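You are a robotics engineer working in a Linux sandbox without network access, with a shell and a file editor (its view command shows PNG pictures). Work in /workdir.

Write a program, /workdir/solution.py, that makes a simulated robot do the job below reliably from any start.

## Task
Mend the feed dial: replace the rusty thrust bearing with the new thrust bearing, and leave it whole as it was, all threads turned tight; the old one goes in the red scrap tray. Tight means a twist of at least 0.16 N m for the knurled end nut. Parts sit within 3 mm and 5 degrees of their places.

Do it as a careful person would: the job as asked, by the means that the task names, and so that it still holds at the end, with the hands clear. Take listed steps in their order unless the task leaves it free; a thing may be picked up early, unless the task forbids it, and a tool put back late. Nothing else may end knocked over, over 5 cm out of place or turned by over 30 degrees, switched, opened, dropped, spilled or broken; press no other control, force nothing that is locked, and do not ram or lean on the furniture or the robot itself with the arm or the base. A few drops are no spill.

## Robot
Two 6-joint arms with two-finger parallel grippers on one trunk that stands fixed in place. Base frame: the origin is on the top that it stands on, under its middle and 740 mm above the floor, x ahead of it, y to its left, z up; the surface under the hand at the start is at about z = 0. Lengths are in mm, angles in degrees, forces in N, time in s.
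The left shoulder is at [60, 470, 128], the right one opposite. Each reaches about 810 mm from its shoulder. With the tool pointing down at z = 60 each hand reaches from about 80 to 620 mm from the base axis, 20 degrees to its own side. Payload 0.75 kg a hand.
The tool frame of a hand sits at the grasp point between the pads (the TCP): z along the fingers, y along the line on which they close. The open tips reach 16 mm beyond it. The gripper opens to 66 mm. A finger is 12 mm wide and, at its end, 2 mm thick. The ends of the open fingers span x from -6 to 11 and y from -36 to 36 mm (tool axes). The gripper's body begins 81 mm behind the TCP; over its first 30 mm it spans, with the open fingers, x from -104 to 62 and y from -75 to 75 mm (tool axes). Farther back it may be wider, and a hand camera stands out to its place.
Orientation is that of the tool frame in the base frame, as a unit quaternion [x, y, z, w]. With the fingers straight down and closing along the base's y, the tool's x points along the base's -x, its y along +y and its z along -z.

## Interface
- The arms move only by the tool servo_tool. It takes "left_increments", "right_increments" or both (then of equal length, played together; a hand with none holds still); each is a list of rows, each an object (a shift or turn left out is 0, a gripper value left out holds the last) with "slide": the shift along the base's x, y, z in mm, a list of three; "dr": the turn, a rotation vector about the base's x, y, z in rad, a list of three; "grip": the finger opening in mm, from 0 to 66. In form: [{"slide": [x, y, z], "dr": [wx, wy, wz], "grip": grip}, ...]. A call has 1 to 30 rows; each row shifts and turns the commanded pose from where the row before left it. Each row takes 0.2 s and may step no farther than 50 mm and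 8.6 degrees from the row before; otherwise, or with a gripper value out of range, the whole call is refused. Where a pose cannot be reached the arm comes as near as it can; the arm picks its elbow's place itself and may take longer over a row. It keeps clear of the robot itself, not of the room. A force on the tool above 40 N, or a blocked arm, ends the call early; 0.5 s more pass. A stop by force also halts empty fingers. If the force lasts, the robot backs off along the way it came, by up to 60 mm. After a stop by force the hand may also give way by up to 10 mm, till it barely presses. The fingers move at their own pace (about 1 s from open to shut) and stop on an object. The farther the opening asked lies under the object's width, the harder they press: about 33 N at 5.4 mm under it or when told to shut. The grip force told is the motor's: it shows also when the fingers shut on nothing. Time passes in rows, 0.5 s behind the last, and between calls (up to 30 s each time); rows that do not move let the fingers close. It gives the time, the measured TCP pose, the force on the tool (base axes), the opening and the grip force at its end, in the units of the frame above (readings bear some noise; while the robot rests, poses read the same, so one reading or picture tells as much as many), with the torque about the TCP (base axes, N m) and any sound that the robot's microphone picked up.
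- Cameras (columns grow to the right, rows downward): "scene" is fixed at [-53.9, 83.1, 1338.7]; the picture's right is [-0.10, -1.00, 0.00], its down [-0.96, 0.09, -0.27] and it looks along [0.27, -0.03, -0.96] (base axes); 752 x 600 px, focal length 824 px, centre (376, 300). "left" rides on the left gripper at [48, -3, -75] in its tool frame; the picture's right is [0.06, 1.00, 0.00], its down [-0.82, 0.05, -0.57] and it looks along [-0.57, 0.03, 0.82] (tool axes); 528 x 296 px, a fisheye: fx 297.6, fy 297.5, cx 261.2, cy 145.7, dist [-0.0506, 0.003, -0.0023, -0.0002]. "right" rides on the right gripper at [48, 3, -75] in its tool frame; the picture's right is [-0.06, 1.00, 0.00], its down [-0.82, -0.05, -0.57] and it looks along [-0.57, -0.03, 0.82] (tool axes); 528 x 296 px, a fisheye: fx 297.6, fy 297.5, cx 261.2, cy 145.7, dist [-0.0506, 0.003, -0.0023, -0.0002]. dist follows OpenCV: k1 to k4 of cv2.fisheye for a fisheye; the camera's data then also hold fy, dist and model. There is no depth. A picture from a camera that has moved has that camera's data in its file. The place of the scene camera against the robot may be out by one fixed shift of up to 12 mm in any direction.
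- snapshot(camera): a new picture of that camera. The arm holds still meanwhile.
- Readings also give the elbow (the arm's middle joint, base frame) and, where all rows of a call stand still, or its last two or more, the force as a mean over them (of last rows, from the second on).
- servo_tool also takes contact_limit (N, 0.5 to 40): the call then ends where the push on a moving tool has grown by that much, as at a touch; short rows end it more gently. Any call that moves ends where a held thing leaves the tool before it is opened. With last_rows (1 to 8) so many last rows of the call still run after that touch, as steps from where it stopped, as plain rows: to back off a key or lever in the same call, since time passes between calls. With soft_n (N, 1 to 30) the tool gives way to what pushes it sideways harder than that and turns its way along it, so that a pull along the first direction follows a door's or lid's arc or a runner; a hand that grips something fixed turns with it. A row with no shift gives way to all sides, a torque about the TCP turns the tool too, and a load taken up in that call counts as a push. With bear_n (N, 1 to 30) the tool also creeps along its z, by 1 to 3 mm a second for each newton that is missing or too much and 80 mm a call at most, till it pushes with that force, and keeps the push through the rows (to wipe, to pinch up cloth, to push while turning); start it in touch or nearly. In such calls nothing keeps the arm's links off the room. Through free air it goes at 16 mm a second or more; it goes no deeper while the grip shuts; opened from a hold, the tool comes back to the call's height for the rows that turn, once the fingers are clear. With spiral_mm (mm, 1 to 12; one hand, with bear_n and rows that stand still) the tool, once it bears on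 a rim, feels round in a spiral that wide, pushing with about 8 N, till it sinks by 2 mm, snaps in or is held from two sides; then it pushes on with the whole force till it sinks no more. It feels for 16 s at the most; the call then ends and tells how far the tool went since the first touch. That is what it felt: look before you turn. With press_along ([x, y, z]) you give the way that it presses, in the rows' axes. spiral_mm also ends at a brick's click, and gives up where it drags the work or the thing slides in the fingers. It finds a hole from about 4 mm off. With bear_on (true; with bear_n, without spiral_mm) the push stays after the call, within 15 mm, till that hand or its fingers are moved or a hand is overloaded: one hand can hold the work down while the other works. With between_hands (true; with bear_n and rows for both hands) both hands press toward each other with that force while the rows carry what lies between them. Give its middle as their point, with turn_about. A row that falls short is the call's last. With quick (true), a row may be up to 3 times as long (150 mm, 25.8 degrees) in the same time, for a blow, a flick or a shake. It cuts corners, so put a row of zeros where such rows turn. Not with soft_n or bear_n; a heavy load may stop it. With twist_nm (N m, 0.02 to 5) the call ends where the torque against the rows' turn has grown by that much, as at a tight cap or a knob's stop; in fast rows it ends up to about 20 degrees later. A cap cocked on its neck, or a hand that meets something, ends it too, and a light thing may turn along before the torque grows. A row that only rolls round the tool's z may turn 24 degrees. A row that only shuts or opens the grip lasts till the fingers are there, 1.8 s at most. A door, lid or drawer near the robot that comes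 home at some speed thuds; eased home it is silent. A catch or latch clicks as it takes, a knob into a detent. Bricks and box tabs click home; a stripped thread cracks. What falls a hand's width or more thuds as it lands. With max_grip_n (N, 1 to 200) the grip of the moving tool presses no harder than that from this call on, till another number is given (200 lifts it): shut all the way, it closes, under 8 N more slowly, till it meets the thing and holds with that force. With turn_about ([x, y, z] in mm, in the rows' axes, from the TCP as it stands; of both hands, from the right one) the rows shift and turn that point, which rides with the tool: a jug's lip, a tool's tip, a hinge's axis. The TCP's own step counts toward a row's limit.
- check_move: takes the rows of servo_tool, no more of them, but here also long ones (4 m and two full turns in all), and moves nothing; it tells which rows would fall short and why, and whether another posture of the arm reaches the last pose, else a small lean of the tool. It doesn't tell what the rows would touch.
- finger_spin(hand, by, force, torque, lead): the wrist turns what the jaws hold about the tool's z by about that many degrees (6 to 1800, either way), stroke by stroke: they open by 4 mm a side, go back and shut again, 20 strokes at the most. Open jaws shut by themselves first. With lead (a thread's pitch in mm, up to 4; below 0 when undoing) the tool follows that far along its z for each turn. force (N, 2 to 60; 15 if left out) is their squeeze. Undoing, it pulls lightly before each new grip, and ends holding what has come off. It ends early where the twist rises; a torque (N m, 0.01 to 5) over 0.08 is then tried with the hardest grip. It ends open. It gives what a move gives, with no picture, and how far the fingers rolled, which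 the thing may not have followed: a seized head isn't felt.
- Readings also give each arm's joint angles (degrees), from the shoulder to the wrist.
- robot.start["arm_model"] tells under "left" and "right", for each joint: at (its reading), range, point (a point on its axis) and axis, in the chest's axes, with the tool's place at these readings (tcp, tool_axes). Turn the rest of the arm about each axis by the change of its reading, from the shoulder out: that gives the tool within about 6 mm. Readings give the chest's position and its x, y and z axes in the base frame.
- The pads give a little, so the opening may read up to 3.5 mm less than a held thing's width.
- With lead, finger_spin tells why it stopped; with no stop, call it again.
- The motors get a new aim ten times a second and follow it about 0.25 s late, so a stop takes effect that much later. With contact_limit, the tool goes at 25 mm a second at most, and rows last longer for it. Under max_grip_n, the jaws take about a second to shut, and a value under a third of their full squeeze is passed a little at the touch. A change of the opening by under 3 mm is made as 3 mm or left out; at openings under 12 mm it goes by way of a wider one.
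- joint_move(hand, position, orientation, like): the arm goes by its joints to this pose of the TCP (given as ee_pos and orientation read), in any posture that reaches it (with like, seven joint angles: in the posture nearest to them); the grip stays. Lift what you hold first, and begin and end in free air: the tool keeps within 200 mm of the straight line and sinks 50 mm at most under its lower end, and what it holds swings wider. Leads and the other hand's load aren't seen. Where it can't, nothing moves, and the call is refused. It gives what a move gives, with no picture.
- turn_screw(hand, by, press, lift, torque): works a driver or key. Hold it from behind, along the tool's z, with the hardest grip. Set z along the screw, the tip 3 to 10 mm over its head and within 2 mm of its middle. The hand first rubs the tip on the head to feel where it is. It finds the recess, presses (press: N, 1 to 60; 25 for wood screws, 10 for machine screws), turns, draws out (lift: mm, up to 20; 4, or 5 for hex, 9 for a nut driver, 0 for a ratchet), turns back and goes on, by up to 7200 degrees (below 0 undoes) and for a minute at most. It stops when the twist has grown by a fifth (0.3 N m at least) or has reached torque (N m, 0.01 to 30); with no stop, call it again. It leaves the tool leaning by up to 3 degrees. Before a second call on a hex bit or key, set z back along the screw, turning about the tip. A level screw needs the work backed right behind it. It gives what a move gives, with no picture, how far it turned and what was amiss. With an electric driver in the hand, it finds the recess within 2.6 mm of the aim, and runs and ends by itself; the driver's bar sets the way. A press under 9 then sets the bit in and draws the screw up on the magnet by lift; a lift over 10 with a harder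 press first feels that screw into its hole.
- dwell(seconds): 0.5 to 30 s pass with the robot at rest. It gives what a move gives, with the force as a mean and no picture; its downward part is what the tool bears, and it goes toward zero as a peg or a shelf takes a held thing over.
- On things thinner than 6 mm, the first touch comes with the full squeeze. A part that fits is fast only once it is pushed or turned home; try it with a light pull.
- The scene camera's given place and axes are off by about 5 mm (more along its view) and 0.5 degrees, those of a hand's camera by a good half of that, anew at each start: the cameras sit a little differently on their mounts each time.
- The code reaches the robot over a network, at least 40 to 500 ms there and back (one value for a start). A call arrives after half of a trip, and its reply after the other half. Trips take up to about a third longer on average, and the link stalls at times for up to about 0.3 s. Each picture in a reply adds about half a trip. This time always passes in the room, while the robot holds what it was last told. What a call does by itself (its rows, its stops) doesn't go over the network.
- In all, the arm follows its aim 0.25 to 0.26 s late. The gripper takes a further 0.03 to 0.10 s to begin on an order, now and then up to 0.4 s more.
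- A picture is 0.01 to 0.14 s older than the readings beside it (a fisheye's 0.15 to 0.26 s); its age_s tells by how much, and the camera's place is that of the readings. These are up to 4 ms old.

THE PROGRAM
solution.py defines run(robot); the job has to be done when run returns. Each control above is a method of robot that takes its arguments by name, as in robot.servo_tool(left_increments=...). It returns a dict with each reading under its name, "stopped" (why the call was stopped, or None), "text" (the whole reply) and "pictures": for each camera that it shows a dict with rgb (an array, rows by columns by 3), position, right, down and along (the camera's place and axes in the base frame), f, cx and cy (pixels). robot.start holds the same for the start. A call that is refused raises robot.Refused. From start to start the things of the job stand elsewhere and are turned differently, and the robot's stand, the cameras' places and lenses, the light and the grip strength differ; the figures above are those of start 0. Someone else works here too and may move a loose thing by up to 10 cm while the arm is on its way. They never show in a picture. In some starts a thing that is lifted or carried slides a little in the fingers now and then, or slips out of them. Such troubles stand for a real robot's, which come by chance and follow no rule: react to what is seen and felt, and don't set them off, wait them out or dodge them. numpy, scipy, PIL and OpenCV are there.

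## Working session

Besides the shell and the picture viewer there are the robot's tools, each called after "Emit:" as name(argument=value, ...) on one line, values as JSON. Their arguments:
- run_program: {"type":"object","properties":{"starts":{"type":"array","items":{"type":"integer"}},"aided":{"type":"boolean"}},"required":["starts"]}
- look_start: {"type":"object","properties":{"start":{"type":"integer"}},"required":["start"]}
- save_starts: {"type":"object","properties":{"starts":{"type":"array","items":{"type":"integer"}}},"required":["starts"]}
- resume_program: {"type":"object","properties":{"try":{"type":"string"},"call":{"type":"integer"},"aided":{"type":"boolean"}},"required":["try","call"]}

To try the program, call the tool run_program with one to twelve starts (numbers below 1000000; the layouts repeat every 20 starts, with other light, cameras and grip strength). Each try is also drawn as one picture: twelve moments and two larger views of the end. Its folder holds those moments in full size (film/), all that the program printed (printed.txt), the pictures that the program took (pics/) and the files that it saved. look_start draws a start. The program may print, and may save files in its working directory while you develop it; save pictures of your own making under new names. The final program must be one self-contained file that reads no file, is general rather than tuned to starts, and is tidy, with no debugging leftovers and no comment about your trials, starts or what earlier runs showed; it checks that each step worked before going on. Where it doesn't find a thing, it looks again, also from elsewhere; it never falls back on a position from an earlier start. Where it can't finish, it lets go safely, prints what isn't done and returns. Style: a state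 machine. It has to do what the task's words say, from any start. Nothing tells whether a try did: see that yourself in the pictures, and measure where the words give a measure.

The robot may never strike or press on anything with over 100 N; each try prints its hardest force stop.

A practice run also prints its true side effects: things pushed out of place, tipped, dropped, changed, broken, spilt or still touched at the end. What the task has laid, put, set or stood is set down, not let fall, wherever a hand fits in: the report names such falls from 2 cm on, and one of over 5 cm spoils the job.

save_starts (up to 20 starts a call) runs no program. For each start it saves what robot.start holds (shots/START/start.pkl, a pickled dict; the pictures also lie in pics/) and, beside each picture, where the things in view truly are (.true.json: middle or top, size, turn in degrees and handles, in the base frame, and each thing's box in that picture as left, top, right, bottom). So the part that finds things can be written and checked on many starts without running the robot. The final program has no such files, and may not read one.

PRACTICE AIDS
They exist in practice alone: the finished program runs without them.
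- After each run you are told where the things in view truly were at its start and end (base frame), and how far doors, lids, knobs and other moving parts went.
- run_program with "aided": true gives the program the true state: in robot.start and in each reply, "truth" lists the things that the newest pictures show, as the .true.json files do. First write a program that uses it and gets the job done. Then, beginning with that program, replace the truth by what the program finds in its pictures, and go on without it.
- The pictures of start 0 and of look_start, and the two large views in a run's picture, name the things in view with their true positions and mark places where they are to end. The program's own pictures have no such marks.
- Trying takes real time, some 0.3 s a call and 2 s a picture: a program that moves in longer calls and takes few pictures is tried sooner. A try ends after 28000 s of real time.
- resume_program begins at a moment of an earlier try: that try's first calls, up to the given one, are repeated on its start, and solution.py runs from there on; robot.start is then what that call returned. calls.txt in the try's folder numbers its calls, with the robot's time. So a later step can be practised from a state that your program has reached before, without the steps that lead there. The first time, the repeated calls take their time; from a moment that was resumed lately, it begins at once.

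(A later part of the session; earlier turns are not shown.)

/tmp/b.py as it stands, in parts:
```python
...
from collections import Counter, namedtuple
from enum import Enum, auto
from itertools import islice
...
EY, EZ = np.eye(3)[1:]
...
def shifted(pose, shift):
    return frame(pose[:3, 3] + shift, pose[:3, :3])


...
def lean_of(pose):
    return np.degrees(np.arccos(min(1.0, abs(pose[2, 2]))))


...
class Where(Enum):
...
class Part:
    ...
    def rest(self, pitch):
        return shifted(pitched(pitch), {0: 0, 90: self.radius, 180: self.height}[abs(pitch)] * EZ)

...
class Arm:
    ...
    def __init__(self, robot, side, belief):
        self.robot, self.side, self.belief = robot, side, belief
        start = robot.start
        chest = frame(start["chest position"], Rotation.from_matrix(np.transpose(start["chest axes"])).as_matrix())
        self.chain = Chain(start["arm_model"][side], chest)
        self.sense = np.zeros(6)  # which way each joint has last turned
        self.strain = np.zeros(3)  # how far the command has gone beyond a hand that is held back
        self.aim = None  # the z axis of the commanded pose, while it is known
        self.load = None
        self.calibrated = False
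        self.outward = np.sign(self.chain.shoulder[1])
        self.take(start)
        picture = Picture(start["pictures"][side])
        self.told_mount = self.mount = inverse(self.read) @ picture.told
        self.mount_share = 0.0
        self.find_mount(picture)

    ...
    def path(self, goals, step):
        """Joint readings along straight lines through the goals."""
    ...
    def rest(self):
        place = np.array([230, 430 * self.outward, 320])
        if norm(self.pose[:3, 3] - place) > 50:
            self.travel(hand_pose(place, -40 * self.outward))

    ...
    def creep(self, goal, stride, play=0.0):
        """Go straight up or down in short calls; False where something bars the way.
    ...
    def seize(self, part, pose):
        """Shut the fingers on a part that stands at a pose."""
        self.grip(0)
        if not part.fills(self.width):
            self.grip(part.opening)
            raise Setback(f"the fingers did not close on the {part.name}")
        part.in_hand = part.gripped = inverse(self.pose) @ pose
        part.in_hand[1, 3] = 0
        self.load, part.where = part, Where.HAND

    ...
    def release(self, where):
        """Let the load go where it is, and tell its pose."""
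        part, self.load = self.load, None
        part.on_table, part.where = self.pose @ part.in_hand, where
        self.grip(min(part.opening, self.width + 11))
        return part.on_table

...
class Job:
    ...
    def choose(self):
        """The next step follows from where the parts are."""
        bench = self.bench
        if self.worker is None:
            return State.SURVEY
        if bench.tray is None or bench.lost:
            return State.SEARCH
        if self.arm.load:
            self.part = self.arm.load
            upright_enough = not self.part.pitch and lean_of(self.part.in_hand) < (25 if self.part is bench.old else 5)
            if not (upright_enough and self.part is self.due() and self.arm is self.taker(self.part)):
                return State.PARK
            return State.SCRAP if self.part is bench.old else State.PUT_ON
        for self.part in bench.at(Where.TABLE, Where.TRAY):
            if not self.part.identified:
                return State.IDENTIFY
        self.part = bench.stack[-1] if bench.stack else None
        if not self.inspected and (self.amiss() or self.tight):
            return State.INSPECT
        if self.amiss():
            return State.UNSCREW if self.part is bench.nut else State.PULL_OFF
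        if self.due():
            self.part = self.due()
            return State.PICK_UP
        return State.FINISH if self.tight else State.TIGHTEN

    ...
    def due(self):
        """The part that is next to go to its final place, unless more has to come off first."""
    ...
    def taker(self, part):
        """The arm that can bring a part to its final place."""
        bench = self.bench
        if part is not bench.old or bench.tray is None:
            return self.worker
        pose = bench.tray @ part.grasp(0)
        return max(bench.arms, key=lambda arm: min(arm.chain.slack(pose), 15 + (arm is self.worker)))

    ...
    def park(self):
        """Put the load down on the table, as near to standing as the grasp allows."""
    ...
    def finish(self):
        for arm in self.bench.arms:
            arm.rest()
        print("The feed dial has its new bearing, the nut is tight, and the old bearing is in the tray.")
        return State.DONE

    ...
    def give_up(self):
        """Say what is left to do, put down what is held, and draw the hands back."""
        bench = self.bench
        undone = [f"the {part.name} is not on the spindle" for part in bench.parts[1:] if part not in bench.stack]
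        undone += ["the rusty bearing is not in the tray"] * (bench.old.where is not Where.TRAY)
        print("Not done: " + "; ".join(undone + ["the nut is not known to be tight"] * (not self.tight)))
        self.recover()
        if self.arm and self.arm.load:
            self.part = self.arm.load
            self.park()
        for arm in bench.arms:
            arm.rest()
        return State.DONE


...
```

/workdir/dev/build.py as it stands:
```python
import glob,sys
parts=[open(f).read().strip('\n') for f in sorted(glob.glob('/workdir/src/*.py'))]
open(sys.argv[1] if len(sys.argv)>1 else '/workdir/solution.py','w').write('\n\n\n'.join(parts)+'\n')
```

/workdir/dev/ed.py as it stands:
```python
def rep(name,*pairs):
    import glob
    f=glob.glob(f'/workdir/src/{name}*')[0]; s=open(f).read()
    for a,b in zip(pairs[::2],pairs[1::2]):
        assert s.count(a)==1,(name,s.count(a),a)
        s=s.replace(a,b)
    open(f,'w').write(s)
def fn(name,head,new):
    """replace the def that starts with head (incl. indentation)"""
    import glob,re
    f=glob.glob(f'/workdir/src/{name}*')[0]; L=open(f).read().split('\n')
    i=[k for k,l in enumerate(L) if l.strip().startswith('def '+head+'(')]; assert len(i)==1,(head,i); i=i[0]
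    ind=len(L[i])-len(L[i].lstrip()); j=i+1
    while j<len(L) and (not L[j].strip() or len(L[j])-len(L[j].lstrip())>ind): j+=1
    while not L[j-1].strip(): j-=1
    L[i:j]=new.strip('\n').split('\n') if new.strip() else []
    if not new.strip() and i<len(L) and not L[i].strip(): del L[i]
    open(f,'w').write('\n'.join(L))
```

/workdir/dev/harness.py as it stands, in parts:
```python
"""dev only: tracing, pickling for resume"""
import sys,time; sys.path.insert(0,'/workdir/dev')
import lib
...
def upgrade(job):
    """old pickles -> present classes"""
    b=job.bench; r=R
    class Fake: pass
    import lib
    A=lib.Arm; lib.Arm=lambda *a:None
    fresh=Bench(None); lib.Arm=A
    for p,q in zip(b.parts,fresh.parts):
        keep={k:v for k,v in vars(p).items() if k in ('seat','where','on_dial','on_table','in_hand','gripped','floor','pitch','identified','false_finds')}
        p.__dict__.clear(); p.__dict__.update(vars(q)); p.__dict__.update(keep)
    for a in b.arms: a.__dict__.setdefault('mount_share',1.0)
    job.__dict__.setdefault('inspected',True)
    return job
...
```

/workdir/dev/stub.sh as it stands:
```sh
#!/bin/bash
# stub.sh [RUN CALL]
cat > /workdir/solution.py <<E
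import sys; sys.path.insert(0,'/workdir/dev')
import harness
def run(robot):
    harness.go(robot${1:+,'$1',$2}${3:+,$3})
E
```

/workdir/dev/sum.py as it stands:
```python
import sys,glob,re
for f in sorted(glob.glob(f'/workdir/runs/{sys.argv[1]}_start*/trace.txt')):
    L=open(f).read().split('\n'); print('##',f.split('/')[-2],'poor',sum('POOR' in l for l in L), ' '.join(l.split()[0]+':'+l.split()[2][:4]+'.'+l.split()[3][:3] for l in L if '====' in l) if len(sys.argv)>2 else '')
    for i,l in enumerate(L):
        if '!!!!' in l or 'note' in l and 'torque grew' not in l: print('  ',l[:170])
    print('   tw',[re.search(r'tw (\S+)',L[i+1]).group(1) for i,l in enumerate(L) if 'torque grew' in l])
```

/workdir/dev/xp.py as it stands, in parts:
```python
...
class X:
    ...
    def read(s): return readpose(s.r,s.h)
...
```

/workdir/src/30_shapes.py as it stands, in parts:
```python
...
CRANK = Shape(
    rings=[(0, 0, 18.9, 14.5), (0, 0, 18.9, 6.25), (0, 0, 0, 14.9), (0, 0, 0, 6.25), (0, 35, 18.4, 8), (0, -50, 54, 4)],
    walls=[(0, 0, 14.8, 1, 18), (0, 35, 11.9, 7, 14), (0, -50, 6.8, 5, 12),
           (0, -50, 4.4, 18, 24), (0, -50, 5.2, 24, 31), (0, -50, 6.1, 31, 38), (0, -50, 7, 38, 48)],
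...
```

```bash
cd /workdir; cat > /tmp/e.py <<'E'
import sys; sys.path.insert(0,'/workdir/dev')
from ed import *
rep('00',"from enum import","from contextlib import suppress\nfrom enum import")
rep('60',"        self.load = None\n        self.calibrated","        self.load = None\n        self.mishaps = 0  # setbacks since the load was gripped\n        self.calibrated",
"self.load, part.where = part, Where.HAND","self.load, self.mishaps, part.where = part, 0, Where.HAND")
rep('80','''            upright_enough = not self.part.pitch and lean_of(self.part.in_hand) < (25 if self.part is bench.old else 5)
            if not (upright_enough and self.part is self.due() and self.arm is self.taker(self.part)):
''','''            upright_enough = not self.part.pitch and lean_of(self.part.in_hand) < (25 if self.part is bench.old else 5)
            well_held = upright_enough and self.arm.mishaps < 2
            if not (well_held and self.part is self.due() and self.arm is self.taker(self.part)):
''','''        for arm in self.bench.arms:
            for attempt in range(4):
''','''        for arm in self.bench.arms:
            arm.mishaps += 1
            for attempt in range(4):
''','''        if self.arm and self.arm.load:
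            self.part = self.arm.load
            self.park()
        for arm in bench.arms:
            arm.rest()
''','''        for self.arm in bench.arms:
            arm, self.part = self.arm, self.arm.load
            if arm.load:
                with suppress(Setback):
                    self.park()
            if arm.load:
                arm.creep(shifted(arm.pose, -arm.foot * EZ), 10, play=2)
                arm.release(Where.LOST)
            arm.rest()
''')
rep('30',"""(0, 0, 0, 14.9), (0, 0, 0, 6.25), (0, 35, 18.4, 8), (0, -50, 54, 4)],""","""(0, 0, 0, 14.9), (0, 0, 0, 6.25),
           (0, 35, 18.4, 8), (0, -50, 54, 4)],""")
s=open('/workdir/dev/harness.py').read()
s=s.replace("a.__dict__.setdefault('mount_share',1.0)","a.__dict__.setdefault('mount_share',1.0); a.__dict__.setdefault('mishaps',0)")
open('/workdir/dev/harness.py','w').write(s)
E
python /tmp/e.py; python dev/build.py /tmp/b.py; python dev/names.py /tmp/b.py; cp -r src dev/src_v5; dev/stub.sh
```

```text
undefined set()
unused {'inspect', 'put_on', 'pull_off', 'identify', 'pick_up', 'score', 'search', 'survey', 'choose', 'give_up', 'unscrew', 'tighten', 'scrap'}
unknown attrs {'T'}
long [] 1884 lines
```

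Emit:
run_program(starts=[124,114,126,129,130,133,135,136,137,138], aided=true)

```text
start 124: the program ran to its end; ended at 977 s after 668 calls; force stops 0; side effects: none; picture: runs/033_start124/film.png
truly, at the start (base frame, mm): new thrust bearing middle [109.0, 45.0, 6.0], turned 63.0 degrees; graduated drum middle [320.0, -80.0, 93.0], turned -90.0 degrees; black lock ring middle [320.0, -80.0, 110.0], turned -90.0 degrees; ball crank middle [320.0, -86.0, 143.0], turned -90.0 degrees; knurled end nut middle [320.0, -80.0, 144.0], turned -90.0 degrees; red scrap tray top [341.0, 100.0, 4.0], turned 80.0 degrees; red scrap tray middle [341.0, 100.0, 13.0], turned -100.0 degrees; blue twist drill middle [250.0, 341.0, 30.0], turned -90.0 degrees; feed dial leaflet middle [598.0, -126.0, 133.0], turned -89.0 degrees; bronze reducing sleeve middle [388.0, 341.0, 30.0], turned -90.0 degrees; red bar stop middle [259.0, 397.0, 30.0], turned -90.0 degrees; bronze reducing sleeve middle [388.0, 397.0, 30.0], turned -90.0 degrees
truly, at the end (base frame, mm): graduated drum middle [320.0, -80.0, 93.0], turned -90.0 degrees; black lock ring middle [320.0, -80.0, 110.0], turned -90.0 degrees; ball crank middle [320.0, -86.0, 143.0], turned -90.0 degrees; knurled end nut middle [320.0, -80.0, 144.0], turned 4.0 degrees; rusty thrust bearing middle [341.0, 101.0, 10.0], turned 15.0 degrees; red scrap tray top [341.0, 100.0, 4.0], turned 80.0 degrees; green countersink middle [259.0, 453.0, 30.0], turned -90.0 degrees; red bar stop middle [259.0, 397.0, 30.0], turned -90.0 degrees; blue twist drill middle [250.0, 341.0, 30.0], turned -90.0 degrees; tooling board middle [305.0, 425.0, 15.0], turned -90.0 degrees; bronze reducing sleeve middle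 [388.0, 453.0, 30.0], turned -90.0 degrees; bronze reducing sleeve middle [388.0, 397.0, 30.0], turned -90.0 degrees; bronze reducing sleeve middle [388.0, 341.0, 30.0], turned -90.0 degrees
PICK_UP: the drum is not seen where it was
The feed dial has its new bearing, the nut is tight, and the old bearing is in the tray.
calls 668 clock 977.1 cpu 90

start 114: the program ran to its end; ended at 901 s after 600 calls; force stops 0; side effects: none; picture: runs/033_start114/film.png
truly, at the start (base frame, mm): new thrust bearing middle [262.0, -106.0, 6.0], turned 51.0 degrees; graduated drum middle [370.0, -130.0, 93.0], turned -90.0 degrees; black lock ring middle [370.0, -130.0, 110.0], turned -90.0 degrees; ball crank middle [370.0, -136.0, 143.0], turned -90.0 degrees; knurled end nut middle [370.0, -130.0, 144.0], turned -90.0 degrees; rusty thrust bearing middle [370.0, -130.0, 76.0], turned -90.0 degrees; red scrap tray top [424.0, 94.0, 4.0], turned -157.0 degrees; yellow center drill middle [311.0, 459.0, 30.0], turned -90.0 degrees; green countersink middle [309.0, 403.0, 30.0], turned -90.0 degrees; red bar stop middle [309.0, 347.0, 30.0], turned -90.0 degrees; bronze reducing sleeve middle [438.0, 459.0, 30.0], turned -90.0 degrees; bronze reducing sleeve middle [438.0, 403.0, 30.0], turned -90.0 degrees; tooling board middle [355.0, 375.0, 15.0], turned -90.0 degrees; blue twist drill middle [300.0, 291.0, 30.0], turned -90.0 degrees; bronze reducing sleeve middle [438.0, 347.0, 30.0], turned -90.0 degrees; bronze reducing sleeve middle [438.0, 291.0, 30.0], turned -90.0 degrees
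truly, at the end (base frame, mm): new thrust bearing middle [370.0, -130.0, 76.0], turned -39.0 degrees; graduated drum middle [370.0, -130.0, 93.0], turned -91.0 degrees; black lock ring middle [370.0, -130.0, 110.0], turned -90.0 degrees; ball crank middle [370.0, -136.0, 143.0], turned -90.0 degrees; knurled end nut middle [370.0, -130.0, 144.0], turned 0.0 degrees; rusty thrust bearing middle [426.0, 95.0, 10.0], turned 0.0 degrees; red scrap tray top [424.0, 94.0, 4.0], turned -157.0 degrees; green countersink middle [309.0, 403.0, 30.0], turned -90.0 degrees; yellow center drill middle [311.0, 459.0, 30.0], turned -90.0 degrees; red bar stop middle [309.0, 347.0, 30.0], turned -90.0 degrees; blue twist drill middle [300.0, 291.0, 30.0], turned -90.0 degrees; tooling board middle [355.0, 375.0, 15.0], turned -90.0 degrees; bronze reducing sleeve middle [438.0, 403.0, 30.0], turned -90.0 degrees; bronze reducing sleeve middle [438.0, 459.0, 30.0], turned -90.0 degrees; bronze reducing sleeve middle [438.0, 347.0, 30.0], turned -90.0 degrees; bronze reducing sleeve middle [438.0, 291.0, 30.0], turned -90.0 degrees
The feed dial has its new bearing, the nut is tight, and the old bearing is in the tray.
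calls 600 clock 900.4 cpu 73

start 126: the program ran to its end; ended at 1099 s after 664 calls; force stops 0; side effects: none; picture: runs/033_start126/film.png
truly, at the start (base frame, mm): new thrust bearing middle [375.0, 41.0, 6.0], turned 158.0 degrees; graduated drum middle [370.0, -80.0, 93.0], turned -90.0 degrees; black lock ring middle [370.0, -80.0, 110.0], turned -90.0 degrees; ball crank middle [370.0, -86.0, 143.0], turned -90.0 degrees; knurled end nut middle [370.0, -80.0, 144.0], turned -90.0 degrees; red scrap tray top [214.0, 96.0, 4.0], turned -159.0 degrees; red scrap tray middle [214.0, 96.0, 13.0], turned 21.0 degrees; feed dial leaflet middle [626.0, -190.0, 133.0], turned -100.0 degrees; blue twist drill middle [300.0, 341.0, 30.0], turned -90.0 degrees; bronze reducing sleeve middle [438.0, 341.0, 30.0], turned -90.0 degrees; red bar stop middle [309.0, 397.0, 30.0], turned -90.0 degrees
truly, at the end (base frame, mm): new thrust bearing middle [370.0, -80.0, 76.0], turned 13.0 degrees; graduated drum middle [370.0, -80.0, 93.0], turned -90.0 degrees; black lock ring middle [370.0, -80.0, 110.0], turned -91.0 degrees; ball crank middle [370.0, -86.0, 143.0], turned -90.0 degrees; knurled end nut middle [370.0, -80.0, 144.0], turned -7.0 degrees; rusty thrust bearing middle [212.0, 95.0, 10.0], turned -60.0 degrees; red scrap tray top [214.0, 96.0, 4.0], turned -159.0 degrees; green countersink middle [309.0, 453.0, 30.0], turned -90.0 degrees; red bar stop middle [309.0, 397.0, 30.0], turned -90.0 degrees; yellow center drill middle [310.0, 509.0, 30.0], turned -90.0 degrees; blue twist drill middle [300.0, 341.0, 30.0], turned -90.0 degrees; tooling board middle [355.0, 425.0, 15.0], turned -90.0 degrees; bronze reducing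 sleeve middle [438.0, 453.0, 30.0], turned -90.0 degrees; bronze reducing sleeve middle [438.0, 397.0, 30.0], turned -90.0 degrees; bronze reducing sleeve middle [438.0, 341.0, 30.0], turned -90.0 degrees
The feed dial has its new bearing, the nut is tight, and the old bearing is in the tray.
calls 664 clock 1099.0 cpu 92

start 129: the program ran to its end; ended at 1007 s after 715 calls; force stops 0; side effects: none; picture: runs/033_start129/film.png
truly, at the start (base frame, mm): new thrust bearing middle [298.0, -83.0, 6.0], turned 66.0 degrees; graduated drum middle [370.0, -30.0, 93.0], turned -90.0 degrees; black lock ring middle [370.0, -30.0, 110.0], turned -90.0 degrees; ball crank middle [370.0, -36.0, 143.0], turned -90.0 degrees; knurled end nut middle [370.0, -30.0, 144.0], turned -90.0 degrees; red scrap tray top [149.0, 41.0, 4.0], turned -122.0 degrees; red scrap tray middle [149.0, 41.0, 13.0], turned 58.0 degrees; feed dial leaflet middle [582.0, -9.0, 133.0], turned -78.0 degrees; blue twist drill middle [300.0, 391.0, 30.0], turned -90.0 degrees; bronze reducing sleeve middle [438.0, 391.0, 30.0], turned -90.0 degrees
truly, at the end (base frame, mm): new thrust bearing middle [370.0, -30.0, 76.0], turned -53.0 degrees; graduated drum middle [370.0, -30.0, 93.0], turned -114.0 degrees; black lock ring middle [370.0, -30.0, 110.0], turned -91.0 degrees; ball crank middle [370.0, -36.0, 143.0], turned -90.0 degrees; knurled end nut middle [370.0, -30.0, 144.0], turned -49.0 degrees; rusty thrust bearing middle [150.0, 40.0, 10.0], turned -15.0 degrees; red scrap tray top [149.0, 41.0, 4.0], turned -122.0 degrees; red bar stop middle [309.0, 447.0, 30.0], turned -90.0 degrees; blue twist drill middle [300.0, 391.0, 30.0], turned -90.0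 degrees; green countersink middle [309.0, 503.0, 30.0], turned -90.0 degrees; yellow center drill middle [311.0, 559.0, 30.0], turned -90.0 degrees; tooling board middle [355.0, 475.0, 15.0], turned -90.0 degrees; bronze reducing sleeve middle [438.0, 447.0, 30.0], turned -90.0 degrees; bronze reducing sleeve middle [438.0, 391.0, 30.0], turned -90.0 degrees; bronze reducing sleeve middle [438.0, 503.0, 30.0], turned -90.0 degrees; bronze reducing sleeve middle [438.0, 559.0, 30.0], turned -90.0 degrees
PICK_UP: the drum is not seen where it was
PUT_ON: the drum has slipped out of the fingers
PUT_ON: the lock ring does not go down the spindle
The feed dial has its new bearing, the nut is tight, and the old bearing is in the tray.
calls 715 clock 1007.3 cpu 116

start 130: the program ran to its end; ended at 1131 s after 685 calls; force stops 0; side effects: none; picture: runs/033_start130/film.png
truly, at the start (base frame, mm): new thrust bearing middle [202.0, 66.0, 6.0], turned 152.0 degrees; graduated drum middle [320.0, -30.0, 93.0], turned -90.0 degrees; black lock ring middle [320.0, -30.0, 110.0], turned -90.0 degrees; ball crank middle [320.0, -36.0, 143.0], turned -90.0 degrees; knurled end nut middle [320.0, -30.0, 144.0], turned -90.0 degrees; red scrap tray top [391.0, 215.0, 4.0], turned 98.0 degrees; red scrap tray middle [391.0, 215.0, 13.0], turned -82.0 degrees; feed dial leaflet middle [509.0, -136.0, 133.0], turned -81.0 degrees; blue twist drill middle [250.0, 391.0, 30.0], turned -90.0 degrees; bronze reducing sleeve middle [388.0, 391.0, 30.0], turned -90.0 degrees; red bar stop middle [259.0, 447.0, 30.0], turned -90.0 degrees; bronze reducing sleeve middle [388.0, 447.0, 30.0], turned -90.0 degrees; tooling board middle [305.0, 475.0,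 15.0], turned -90.0 degrees; green countersink middle [259.0, 503.0, 30.0], turned -90.0 degrees; bronze reducing sleeve middle [388.0, 503.0, 30.0], turned -90.0 degrees
truly, at the end (base frame, mm): graduated drum middle [320.0, -30.0, 93.0], turned -90.0 degrees; black lock ring middle [320.0, -30.0, 110.0], turned -91.0 degrees; ball crank middle [320.0, -36.0, 143.0], turned -90.0 degrees; knurled end nut middle [320.0, -30.0, 144.0], turned -167.0 degrees; rusty thrust bearing middle [389.0, 216.0, 10.0], turned -16.0 degrees; red scrap tray top [391.0, 215.0, 4.0], turned 98.0 degrees; red bar stop middle [259.0, 447.0, 30.0], turned -90.0 degrees; blue twist drill middle [250.0, 391.0, 30.0], turned -90.0 degrees; green countersink middle [259.0, 503.0, 30.0], turned -90.0 degrees; yellow center drill middle [261.0, 559.0, 30.0], turned -90.0 degrees; bronze reducing sleeve middle [388.0, 447.0, 30.0], turned -90.0 degrees; tooling board middle [305.0, 475.0, 15.0], turned -90.0 degrees; bronze reducing sleeve middle [388.0, 391.0, 30.0], turned -90.0 degrees; bronze reducing sleeve middle [388.0, 503.0, 30.0], turned -90.0 degrees; red scrap tray middle [391.0, 215.0, 13.0], turned -82.0 degrees
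The feed dial has its new bearing, the nut is tight, and the old bearing is in the tray.
calls 685 clock 1130.8 cpu 79

start 133: the program ran to its end; ended at 1720 s after 809 calls; force stops 0; side effects: none; picture: runs/033_start133/film.png
truly, at the start (base frame, mm): new thrust bearing middle [222.0, -217.0, 6.0], turned -21.0 degrees; graduated drum middle [320.0, -180.0, 93.0], turned -90.0 degrees; black lock ring middle [320.0, -180.0, 110.0], turned -90.0 degrees; ball crank middle [320.0, -186.0, 143.0], turned -90.0 degrees; knurled end nut middle [320.0, -180.0, 144.0], turned -90.0 degrees; rusty thrust bearing middle [320.0, -180.0, 76.0], turned -90.0 degrees; red scrap tray top [325.0, -39.0, 4.0], turned 15.0 degrees; yellow center drill middle [260.0, 409.0, 30.0], turned -90.0 degrees; bronze reducing sleeve middle [388.0, 409.0, 30.0], turned -90.0 degrees; green countersink middle [259.0, 353.0, 30.0], turned -90.0 degrees; bronze reducing sleeve middle [388.0, 353.0, 30.0], turned -90.0 degrees; red bar stop middle [259.0, 297.0, 30.0], turned -90.0 degrees; bronze reducing sleeve middle [388.0, 297.0, 30.0], turned -90.0 degrees; tooling board middle [305.0, 325.0, 15.0], turned -90.0 degrees; blue twist drill middle [250.0, 241.0, 30.0], turned -90.0 degrees; bronze reducing sleeve middle [388.0, 241.0, 30.0], turned -90.0 degrees
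truly, at the end (base frame, mm): new thrust bearing middle [320.0, -180.0, 76.0], turned -149.0 degrees; graduated drum middle [320.0, -180.0, 93.0], turned -90.0 degrees; black lock ring middle [320.0, -180.0, 110.0], turned -90.0 degrees; ball crank middle [337.0, -363.0, 27.0], turned -158.0 degrees; knurled end nut middle [193.0, -141.0, 9.0], turned 13.0 degrees; rusty thrust bearing middle [323.0, -41.0, 10.0], turned -30.0 degrees; red scrap tray top [325.0, -39.0, 4.0], turned 15.0 degrees; yellow center drill middle [260.0, 409.0, 30.0], turned -90.0 degrees; green countersink middle [259.0, 353.0, 30.0], turned -90.0 degrees; red bar stop middle [259.0, 297.0, 30.0], turned -90.0 degrees; bronze reducing sleeve middle [388.0, 409.0, 30.0], turned -90.0 degrees; bronze reducing sleeve middle [388.0, 353.0, 30.0], turned -90.0 degrees; tooling board middle [305.0, 325.0, 15.0], turned -90.0 degrees; blue twist drill middle [250.0, 241.0, 30.0], turned -90.0 degrees; bronze reducing sleeve middle [388.0, 297.0, 30.0], turned -90.0 degrees; bronze reducing sleeve middle [388.0, 241.0, 30.0], turned -90.0 degrees
PUT_ON: the lock ring does not go down the spindle
PICK_UP: the crank is not seen where it was
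PICK_UP: the crank is not seen where it was
PICK_UP: the crank is not seen where it was
PICK_UP: the crank is not seen where it was
PICK_UP: the crank is not seen where it was
PICK_UP: the crank is not seen where it was
PICK_UP: the crank is not seen where it was
PICK_UP: the crank is not seen where it was
PICK_UP: the crank is not seen where it was
PICK_UP: the crank is not seen where it was
Not done: the crank is not on the spindle; the end nut is not on the spindle; the nut is not known to be tight
calls 809 clock 1719.6 cpu 765

start 135: the program ran to its end; ended at 923 s after 640 calls; force stops 0; side effects: none; picture: runs/033_start135/film.png
truly, at the start (base frame, mm): new thrust bearing middle [269.0, 108.0, 6.0], turned 29.0 degrees; graduated drum middle [320.0, 20.0, 93.0], turned -90.0 degrees; black lock ring middle [320.0, 20.0, 110.0], turned -90.0 degrees; ball crank middle [320.0, 14.0, 143.0], turned -90.0 degrees; knurled end nut middle [320.0, 20.0, 144.0], turned -90.0 degrees; red scrap tray top [395.0, 181.0, 4.0], turned 69.0 degrees; red scrap tray middle [395.0, 181.0, 13.0], turned -111.0 degrees; feed dial leaflet middle [585.0, -29.0, 133.0], turned -89.0 degrees; blue twist drill middle [250.0, 441.0, 30.0], turned -90.0 degrees; bronze reducing sleeve middle [388.0, 441.0, 30.0], turned -90.0 degrees; red bar stop middle [259.0, 497.0, 30.0], turned -90.0 degrees; bronze reducing sleeve middle [388.0, 497.0, 30.0], turned -90.0 degrees
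truly, at the end (base frame, mm): graduated drum middle [320.0, 20.0, 93.0], turned -96.0 degrees; black lock ring middle [320.0, 20.0, 110.0], turned -90.0 degrees; ball crank middle [320.0, 14.0, 143.0], turned -90.0 degrees; knurled end nut middle [320.0, 20.0, 144.0], turned -15.0 degrees; rusty thrust bearing middle [396.0, 182.0, 10.0], turned -60.0 degrees; red scrap tray top [395.0, 181.0, 4.0], turned 69.0 degrees; blue twist drill middle [250.0, 441.0, 30.0], turned -90.0 degrees; red bar stop middle [259.0, 497.0, 30.0], turned -90.0 degrees; green countersink middle [259.0, 553.0, 30.0], turned -90.0 degrees; bronze reducing sleeve middle [388.0, 441.0, 30.0], turned -90.0 degrees; bronze reducing sleeve middle [388.0, 497.0, 30.0], turned -90.0 degrees; tooling board middle [305.0, 525.0, 15.0], turned -90.0 degrees; yellow center drill middle [261.0, 609.0, 30.0], turned -90.0 degrees; bronze reducing sleeve middle [388.0, 553.0, 30.0], turned -90.0 degrees; bronze reducing sleeve middle [388.0, 609.0, 30.0], turned -90.0 degrees; red scrap tray middle [395.0, 181.0, 13.0], turned -111.0 degrees
PULL_OFF: the crank has slipped out of the fingers
The feed dial has its new bearing, the nut is tight, and the old bearing is in the tray.
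calls 640 clock 923.1 cpu 92

start 136: the program ran to its end; ended at 1071 s after 687 calls; force stops 0; side effects: none; picture: runs/033_start136/film.png
truly, at the start (base frame, mm): new thrust bearing middle [269.0, 3.0, 6.0], turned -60.0 degrees; graduated drum middle [370.0, -30.0, 93.0], turned -90.0 degrees; black lock ring middle [370.0, -30.0, 110.0], turned -90.0 degrees; ball crank middle [370.0, -36.0, 143.0], turned -90.0 degrees; knurled end nut middle [370.0, -30.0, 144.0], turned -90.0 degrees; red scrap tray top [323.0, 147.0, 4.0], turned -110.0 degrees; red scrap tray middle [323.0, 147.0, 13.0], turned 70.0 degrees; feed dial leaflet middle [604.0, 78.0, 133.0], turned -93.0 degrees; blue twist drill middle [300.0, 391.0, 30.0], turned -90.0 degrees
truly, at the end (base frame, mm): new thrust bearing middle [370.0, -30.0, 76.0], turned 165.0 degrees; graduated drum middle [370.0, -30.0, 93.0], turned -90.0 degrees; black lock ring middle [370.0, -30.0, 110.0], turned -90.0 degrees; ball crank middle [370.0, -36.0, 143.0], turned -90.0 degrees; knurled end nut middle [370.0, -30.0, 144.0], turned 5.0 degrees; rusty thrust bearing middle [322.0, 147.0, 10.0], turned -19.0 degrees; red scrap tray top [323.0, 147.0, 4.0], turned -110.0 degrees; red bar stop middle [309.0, 447.0, 30.0], turned -90.0 degrees; blue twist drill middle [300.0, 391.0, 30.0], turned -90.0 degrees; green countersink middle [309.0, 503.0, 30.0], turned -90.0 degrees; yellow center drill middle [311.0, 559.0, 30.0], turned -90.0 degrees; tooling board middle [355.0, 475.0, 15.0], turned -90.0 degrees; bronze reducing sleeve middle [438.0, 447.0, 30.0], turned -90.0 degrees; bronze reducing sleeve middle [438.0, 391.0, 30.0], turned -90.0 degrees; bronze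 reducing sleeve middle [438.0, 503.0, 30.0], turned -90.0 degrees; bronze reducing sleeve middle [438.0, 559.0, 30.0], turned -90.0 degrees
The feed dial has its new bearing, the nut is tight, and the old bearing is in the tray.
calls 687 clock 1071.1 cpu 79

start 137: the program ran to its end; ended at 898 s after 667 calls; force stops 0; side effects: none; picture: runs/033_start137/film.png
truly, at the start (base frame, mm): new thrust bearing middle [463.0, -43.0, 6.0], turned -151.0 degrees; graduated drum middle [370.0, -130.0, 93.0], turned -90.0 degrees; black lock ring middle [370.0, -130.0, 110.0], turned -90.0 degrees; ball crank middle [370.0, -136.0, 143.0], turned -90.0 degrees; knurled end nut middle [370.0, -130.0, 144.0], turned -90.0 degrees; rusty thrust bearing middle [370.0, -130.0, 76.0], turned -90.0 degrees; red scrap tray top [442.0, 112.0, 4.0], turned 68.0 degrees; yellow center drill middle [311.0, 459.0, 30.0], turned -90.0 degrees; green countersink middle [309.0, 403.0, 30.0], turned -90.0 degrees; red bar stop middle [309.0, 347.0, 30.0], turned -90.0 degrees; bronze reducing sleeve middle [438.0, 459.0, 30.0], turned -90.0 degrees; bronze reducing sleeve middle [438.0, 403.0, 30.0], turned -90.0 degrees; tooling board middle [355.0, 375.0, 15.0], turned -90.0 degrees; bronze reducing sleeve middle [438.0, 347.0, 30.0], turned -90.0 degrees; blue twist drill middle [300.0, 291.0, 30.0], turned -90.0 degrees; bronze reducing sleeve middle [438.0, 291.0, 30.0], turned -90.0 degrees
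truly, at the end (base frame, mm): graduated drum middle [370.0, -130.0, 93.0], turned -91.0 degrees; black lock ring middle [370.0, -130.0, 110.0], turned -90.0 degrees; ball crank middle [370.0, -136.0, 143.0], turned -90.0 degrees; knurled end nut middle [370.0, -130.0, 144.0], turned -151.0 degrees; rusty thrust bearing middle [442.0, 114.0, 10.0], turned -30.0 degrees; red scrap tray top [442.0, 112.0, 4.0], turned 68.0 degrees; green countersink middle [309.0, 403.0, 30.0], turned -90.0 degrees; yellow center drill middle [311.0, 459.0, 30.0], turned -90.0 degrees; red bar stop middle [309.0, 347.0, 30.0], turned -90.0 degrees; blue twist drill middle [300.0, 291.0, 30.0], turned -90.0 degrees; tooling board middle [355.0, 375.0, 15.0], turned -90.0 degrees; bronze reducing sleeve middle [438.0, 403.0, 30.0], turned -90.0 degrees; bronze reducing sleeve middle [438.0, 347.0, 30.0], turned -90.0 degrees; bronze reducing sleeve middle [438.0, 291.0, 30.0], turned -90.0 degrees
The feed dial has its new bearing, the nut is tight, and the old bearing is in the tray.
calls 667 clock 897.5 cpu 74

start 138: the program ran to its end; ended at 1330 s after 718 calls; force stops 3, the hardest at 40 N; side effects: none; picture: runs/033_start138/film.png
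truly, at the start (base frame, mm): new thrust bearing middle [390.0, 81.0, 6.0], turned 93.0 degrees; graduated drum middle [370.0, -30.0, 93.0], turned -90.0 degrees; black lock ring middle [370.0, -30.0, 110.0], turned -90.0 degrees; ball crank middle [370.0, -36.0, 143.0], turned -90.0 degrees; knurled end nut middle [370.0, -30.0, 144.0], turned -90.0 degrees; rusty thrust bearing middle [370.0, -30.0, 76.0], turned -90.0 degrees; red scrap tray top [269.0, 125.0, 4.0], turned 40.0 degrees; red scrap tray middle [269.0, 125.0, 13.0], turned -140.0 degrees; feed dial leaflet middle [587.0, -120.0, 133.0], turned -83.0 degrees; blue twist drill middle [300.0, 391.0, 30.0], turned -90.0 degrees; bronze reducing sleeve middle [438.0, 391.0, 30.0], turned -90.0 degrees; red bar stop middle [309.0, 447.0, 30.0], turned -90.0 degrees
truly, at the end (base frame, mm): new thrust bearing middle [370.0, -30.0, 76.0], turned -89.0 degrees; graduated drum middle [370.0, -30.0, 93.0], turned -89.0 degrees; black lock ring middle [370.0, -30.0, 110.0], turned -93.0 degrees; ball crank middle [370.0, -36.0, 143.0], turned -90.0 degrees; knurled end nut middle [370.0, -30.0, 144.0], turned -149.0 degrees; rusty thrust bearing middle [268.0, 125.0, 10.0], turned -60.0 degrees; red scrap tray top [269.0, 125.0, 4.0], turned 40.0 degrees; red bar stop middle [309.0, 447.0, 30.0], turned -90.0 degrees; blue twist drill middle [300.0, 391.0, 30.0], turned -90.0 degrees; green countersink middle [309.0, 503.0, 30.0], turned -90.0 degrees; yellow center drill middle [311.0, 559.0, 30.0], turned -90.0 degrees; tooling board middle [355.0, 475.0, 15.0], turned -90.0 degrees; bronze reducing sleeve middle [438.0, 503.0, 30.0], turned -90.0 degrees; red scrap tray middle [269.0, 125.0, 13.0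], turned -140.0 degrees
PUT_ON: the lock ring does not go down the spindle
The feed dial has its new bearing, the nut is tight, and the old bearing is in the tray.
calls 718 clock 1329.7 cpu 96
```

```bash
cd /workdir; python dev/sum.py 033; wc -l src/*; ls; ls dev
```

```text
## 033_start114 poor 2 
   #382    note stopped in row 3 (right hand): it sank and bears again, or is held from two sides; the commanded pose is now the measured one ['the right tool went since the
   tw ['0.34', '0.31']
## 033_start124 poor 2 
   #364 !!!! Setback('the drum is not seen where it was')
   tw ['0.16', '0.15']
## 033_start126 poor 23 
   tw ['0.35', '0.28']
## 033_start129 poor 6 
   #286    note None ['right hand out of reach, approached as far as the arm can: row 23 (row 23: the arm is stretched; short by 3.0 mm and 3.0 degrees)']
   #329 !!!! Setback('the drum is not seen where it was')
   #368    note stopped in row 5 (right hand): the held thing left the tool; the commanded pose is now the measured one ['stopped in row 5 (right hand): the held thing left 
   #368 !!!! Setback('the drum has slipped out of the fingers')
   #475    note None ['the right tool went since the first touch: [0.2, -0.1, -1.1]']
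   #475 !!!! Setback('the lock ring does not go down the spindle')
   tw ['-0.08', '0.33', '0.10']
## 033_start130 poor 1 
   tw ['0.36', '0.21']
## 033_start133 poor 19 
   #422    note None ['the right tool went since the first touch: [0.6, 0.6, -1.0]']
   #422 !!!! Setback('the lock ring does not go down the spindle')
   #485 !!!! Setback('the crank is not seen where it was')
   #517 !!!! Setback('the crank is not seen where it was')
   #549 !!!! Setback('the crank is not seen where it was')
   #581 !!!! Setback('the crank is not seen where it was')
   #612 !!!! Setback('the crank is not seen where it was')
   #643 !!!! Setback('the crank is not seen where it was')
   #675 !!!! Setback('the crank is not seen where it was')
   #710 !!!! Setback('the crank is not seen where it was')
   #742 !!!! Setback('the crank is not seen where it was')
   #773 !!!! Setback('the crank is not seen where it was')
   tw []
## 033_start135 poor 2 
   #153    note stopped in row 1 (left hand): the held thing left the tool; the commanded pose is now the measured one ['stopped in row 1 (left hand): the held thing left th
   #153 !!!! Setback('the crank has slipped out of the fingers')
   #520    note stopped in row 3 (left hand): it sank and bears again, or is held from two sides; the commanded pose is now the measured one ['the left tool went since the f
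   tw ['0.34', '0.26']
## 033_start136 poor 0 
   #306    note None ['right hand out of reach, approached as far as the arm can: row 27 (row 27: the arm is stretched; short by 3.0 mm and 4.0 degrees)']
   #307    note None ['right hand out of reach, approached as far as the arm can: row 3 (row 3: the arm is stretched; short by 5.0 mm and 7.0 degrees)']
   #346    note None ['right hand out of reach, approached as far as the arm can: row 29 (row 29: the arm is stretched; short by 5.0 mm and 4.0 degrees)']
   tw ['0.37', '0.33']
## 033_start137 poor 0 
   #358    note stopped in row 3 (right hand): it sank and bears again, or is held from two sides; the commanded pose is now the measured one ['the right tool went since the
   tw ['0.32', '0.05']
## 033_start138 poor 4 
   #133    note stopped in row 10 (right hand): the force on the tool passed its limit at 40 N (the readings are from after the stop); the commanded pose is now the measured
   #329    note None ['left hand out of reach, approached as far as the arm can: row 29 (row 29: the arm is stretched; short by 5.0 mm and 4.0 degrees)']
   #434    note stopped in row 3 (right hand): it sank and bears again, or is held from two sides; the commanded pose is now the measured one ['the right tool went since the
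   #484    note None ['the right tool went since the first touch: [0.5, 0.5, -0.6]']
   #484 !!!! Setback('the lock ring does not go down the spindle')
   #485    note stopped in row 4 (right hand): the force on the tool passed its limit at 40 N (the readings are from after the stop); the commanded pose is now the measured 
   #487    note stopped in row 4 (right hand): the force on the tool passed its limit at 40 N (the readings are from after the stop); the commanded pose is now the measured 
   #587    note None ['the right tool went since the first touch: [0.7, 1.1, -0.6]']
   #590    note None ['the right tool went since the first touch: [1.1, 1.8, -1.9]']
   tw ['0.33', '0.01']
   16 src/00_head.py
   86 src/10_math.py
  287 src/20_picture.py
   74 src/30_shapes.py
  131 src/40_parts.py
   88 src/50_chain.py
   72 src/55_belief.py
  282 src/60_arm.py
   86 src/70_table.py
  310 src/75_bench.py
  450 src/80_job.py
 1882 total
dev
pics
runs
shots
solution.py
src
start0
__pycache__
an1.py
ba.py
ba2.py
build.py
cal.pkl
cal1.py
cal2.py
dial0.py
ed.py
exp.py
f1.py
f2.py
fallback.py
fing.py
fr1.py
fr2.py
fr3.py
g.pkl
g2.pkl
geo0.py
harness.py
kin.py
kit.py
lib.py
mont.py
names.py
plot.py
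src_v1
src_v2
src_v3
src_v4
src_v5
stub.sh
sum.py
t1.py
t10.py
t11.py
t2.py
t3.py
t30.py
t31.py
t32.py
t33.py
t34.py
t35.py
t4.py
t40.py
t41.py
t42.py
t43.py
t44.py
t45.py
t46.py
t47.py
t48.py
t49.py
t5.py
t50.py
t51.py
t6.py
t7.py
t8.py
t9.py
topple.py
tr.sh
vote.py
xp.py
zoom.py
```

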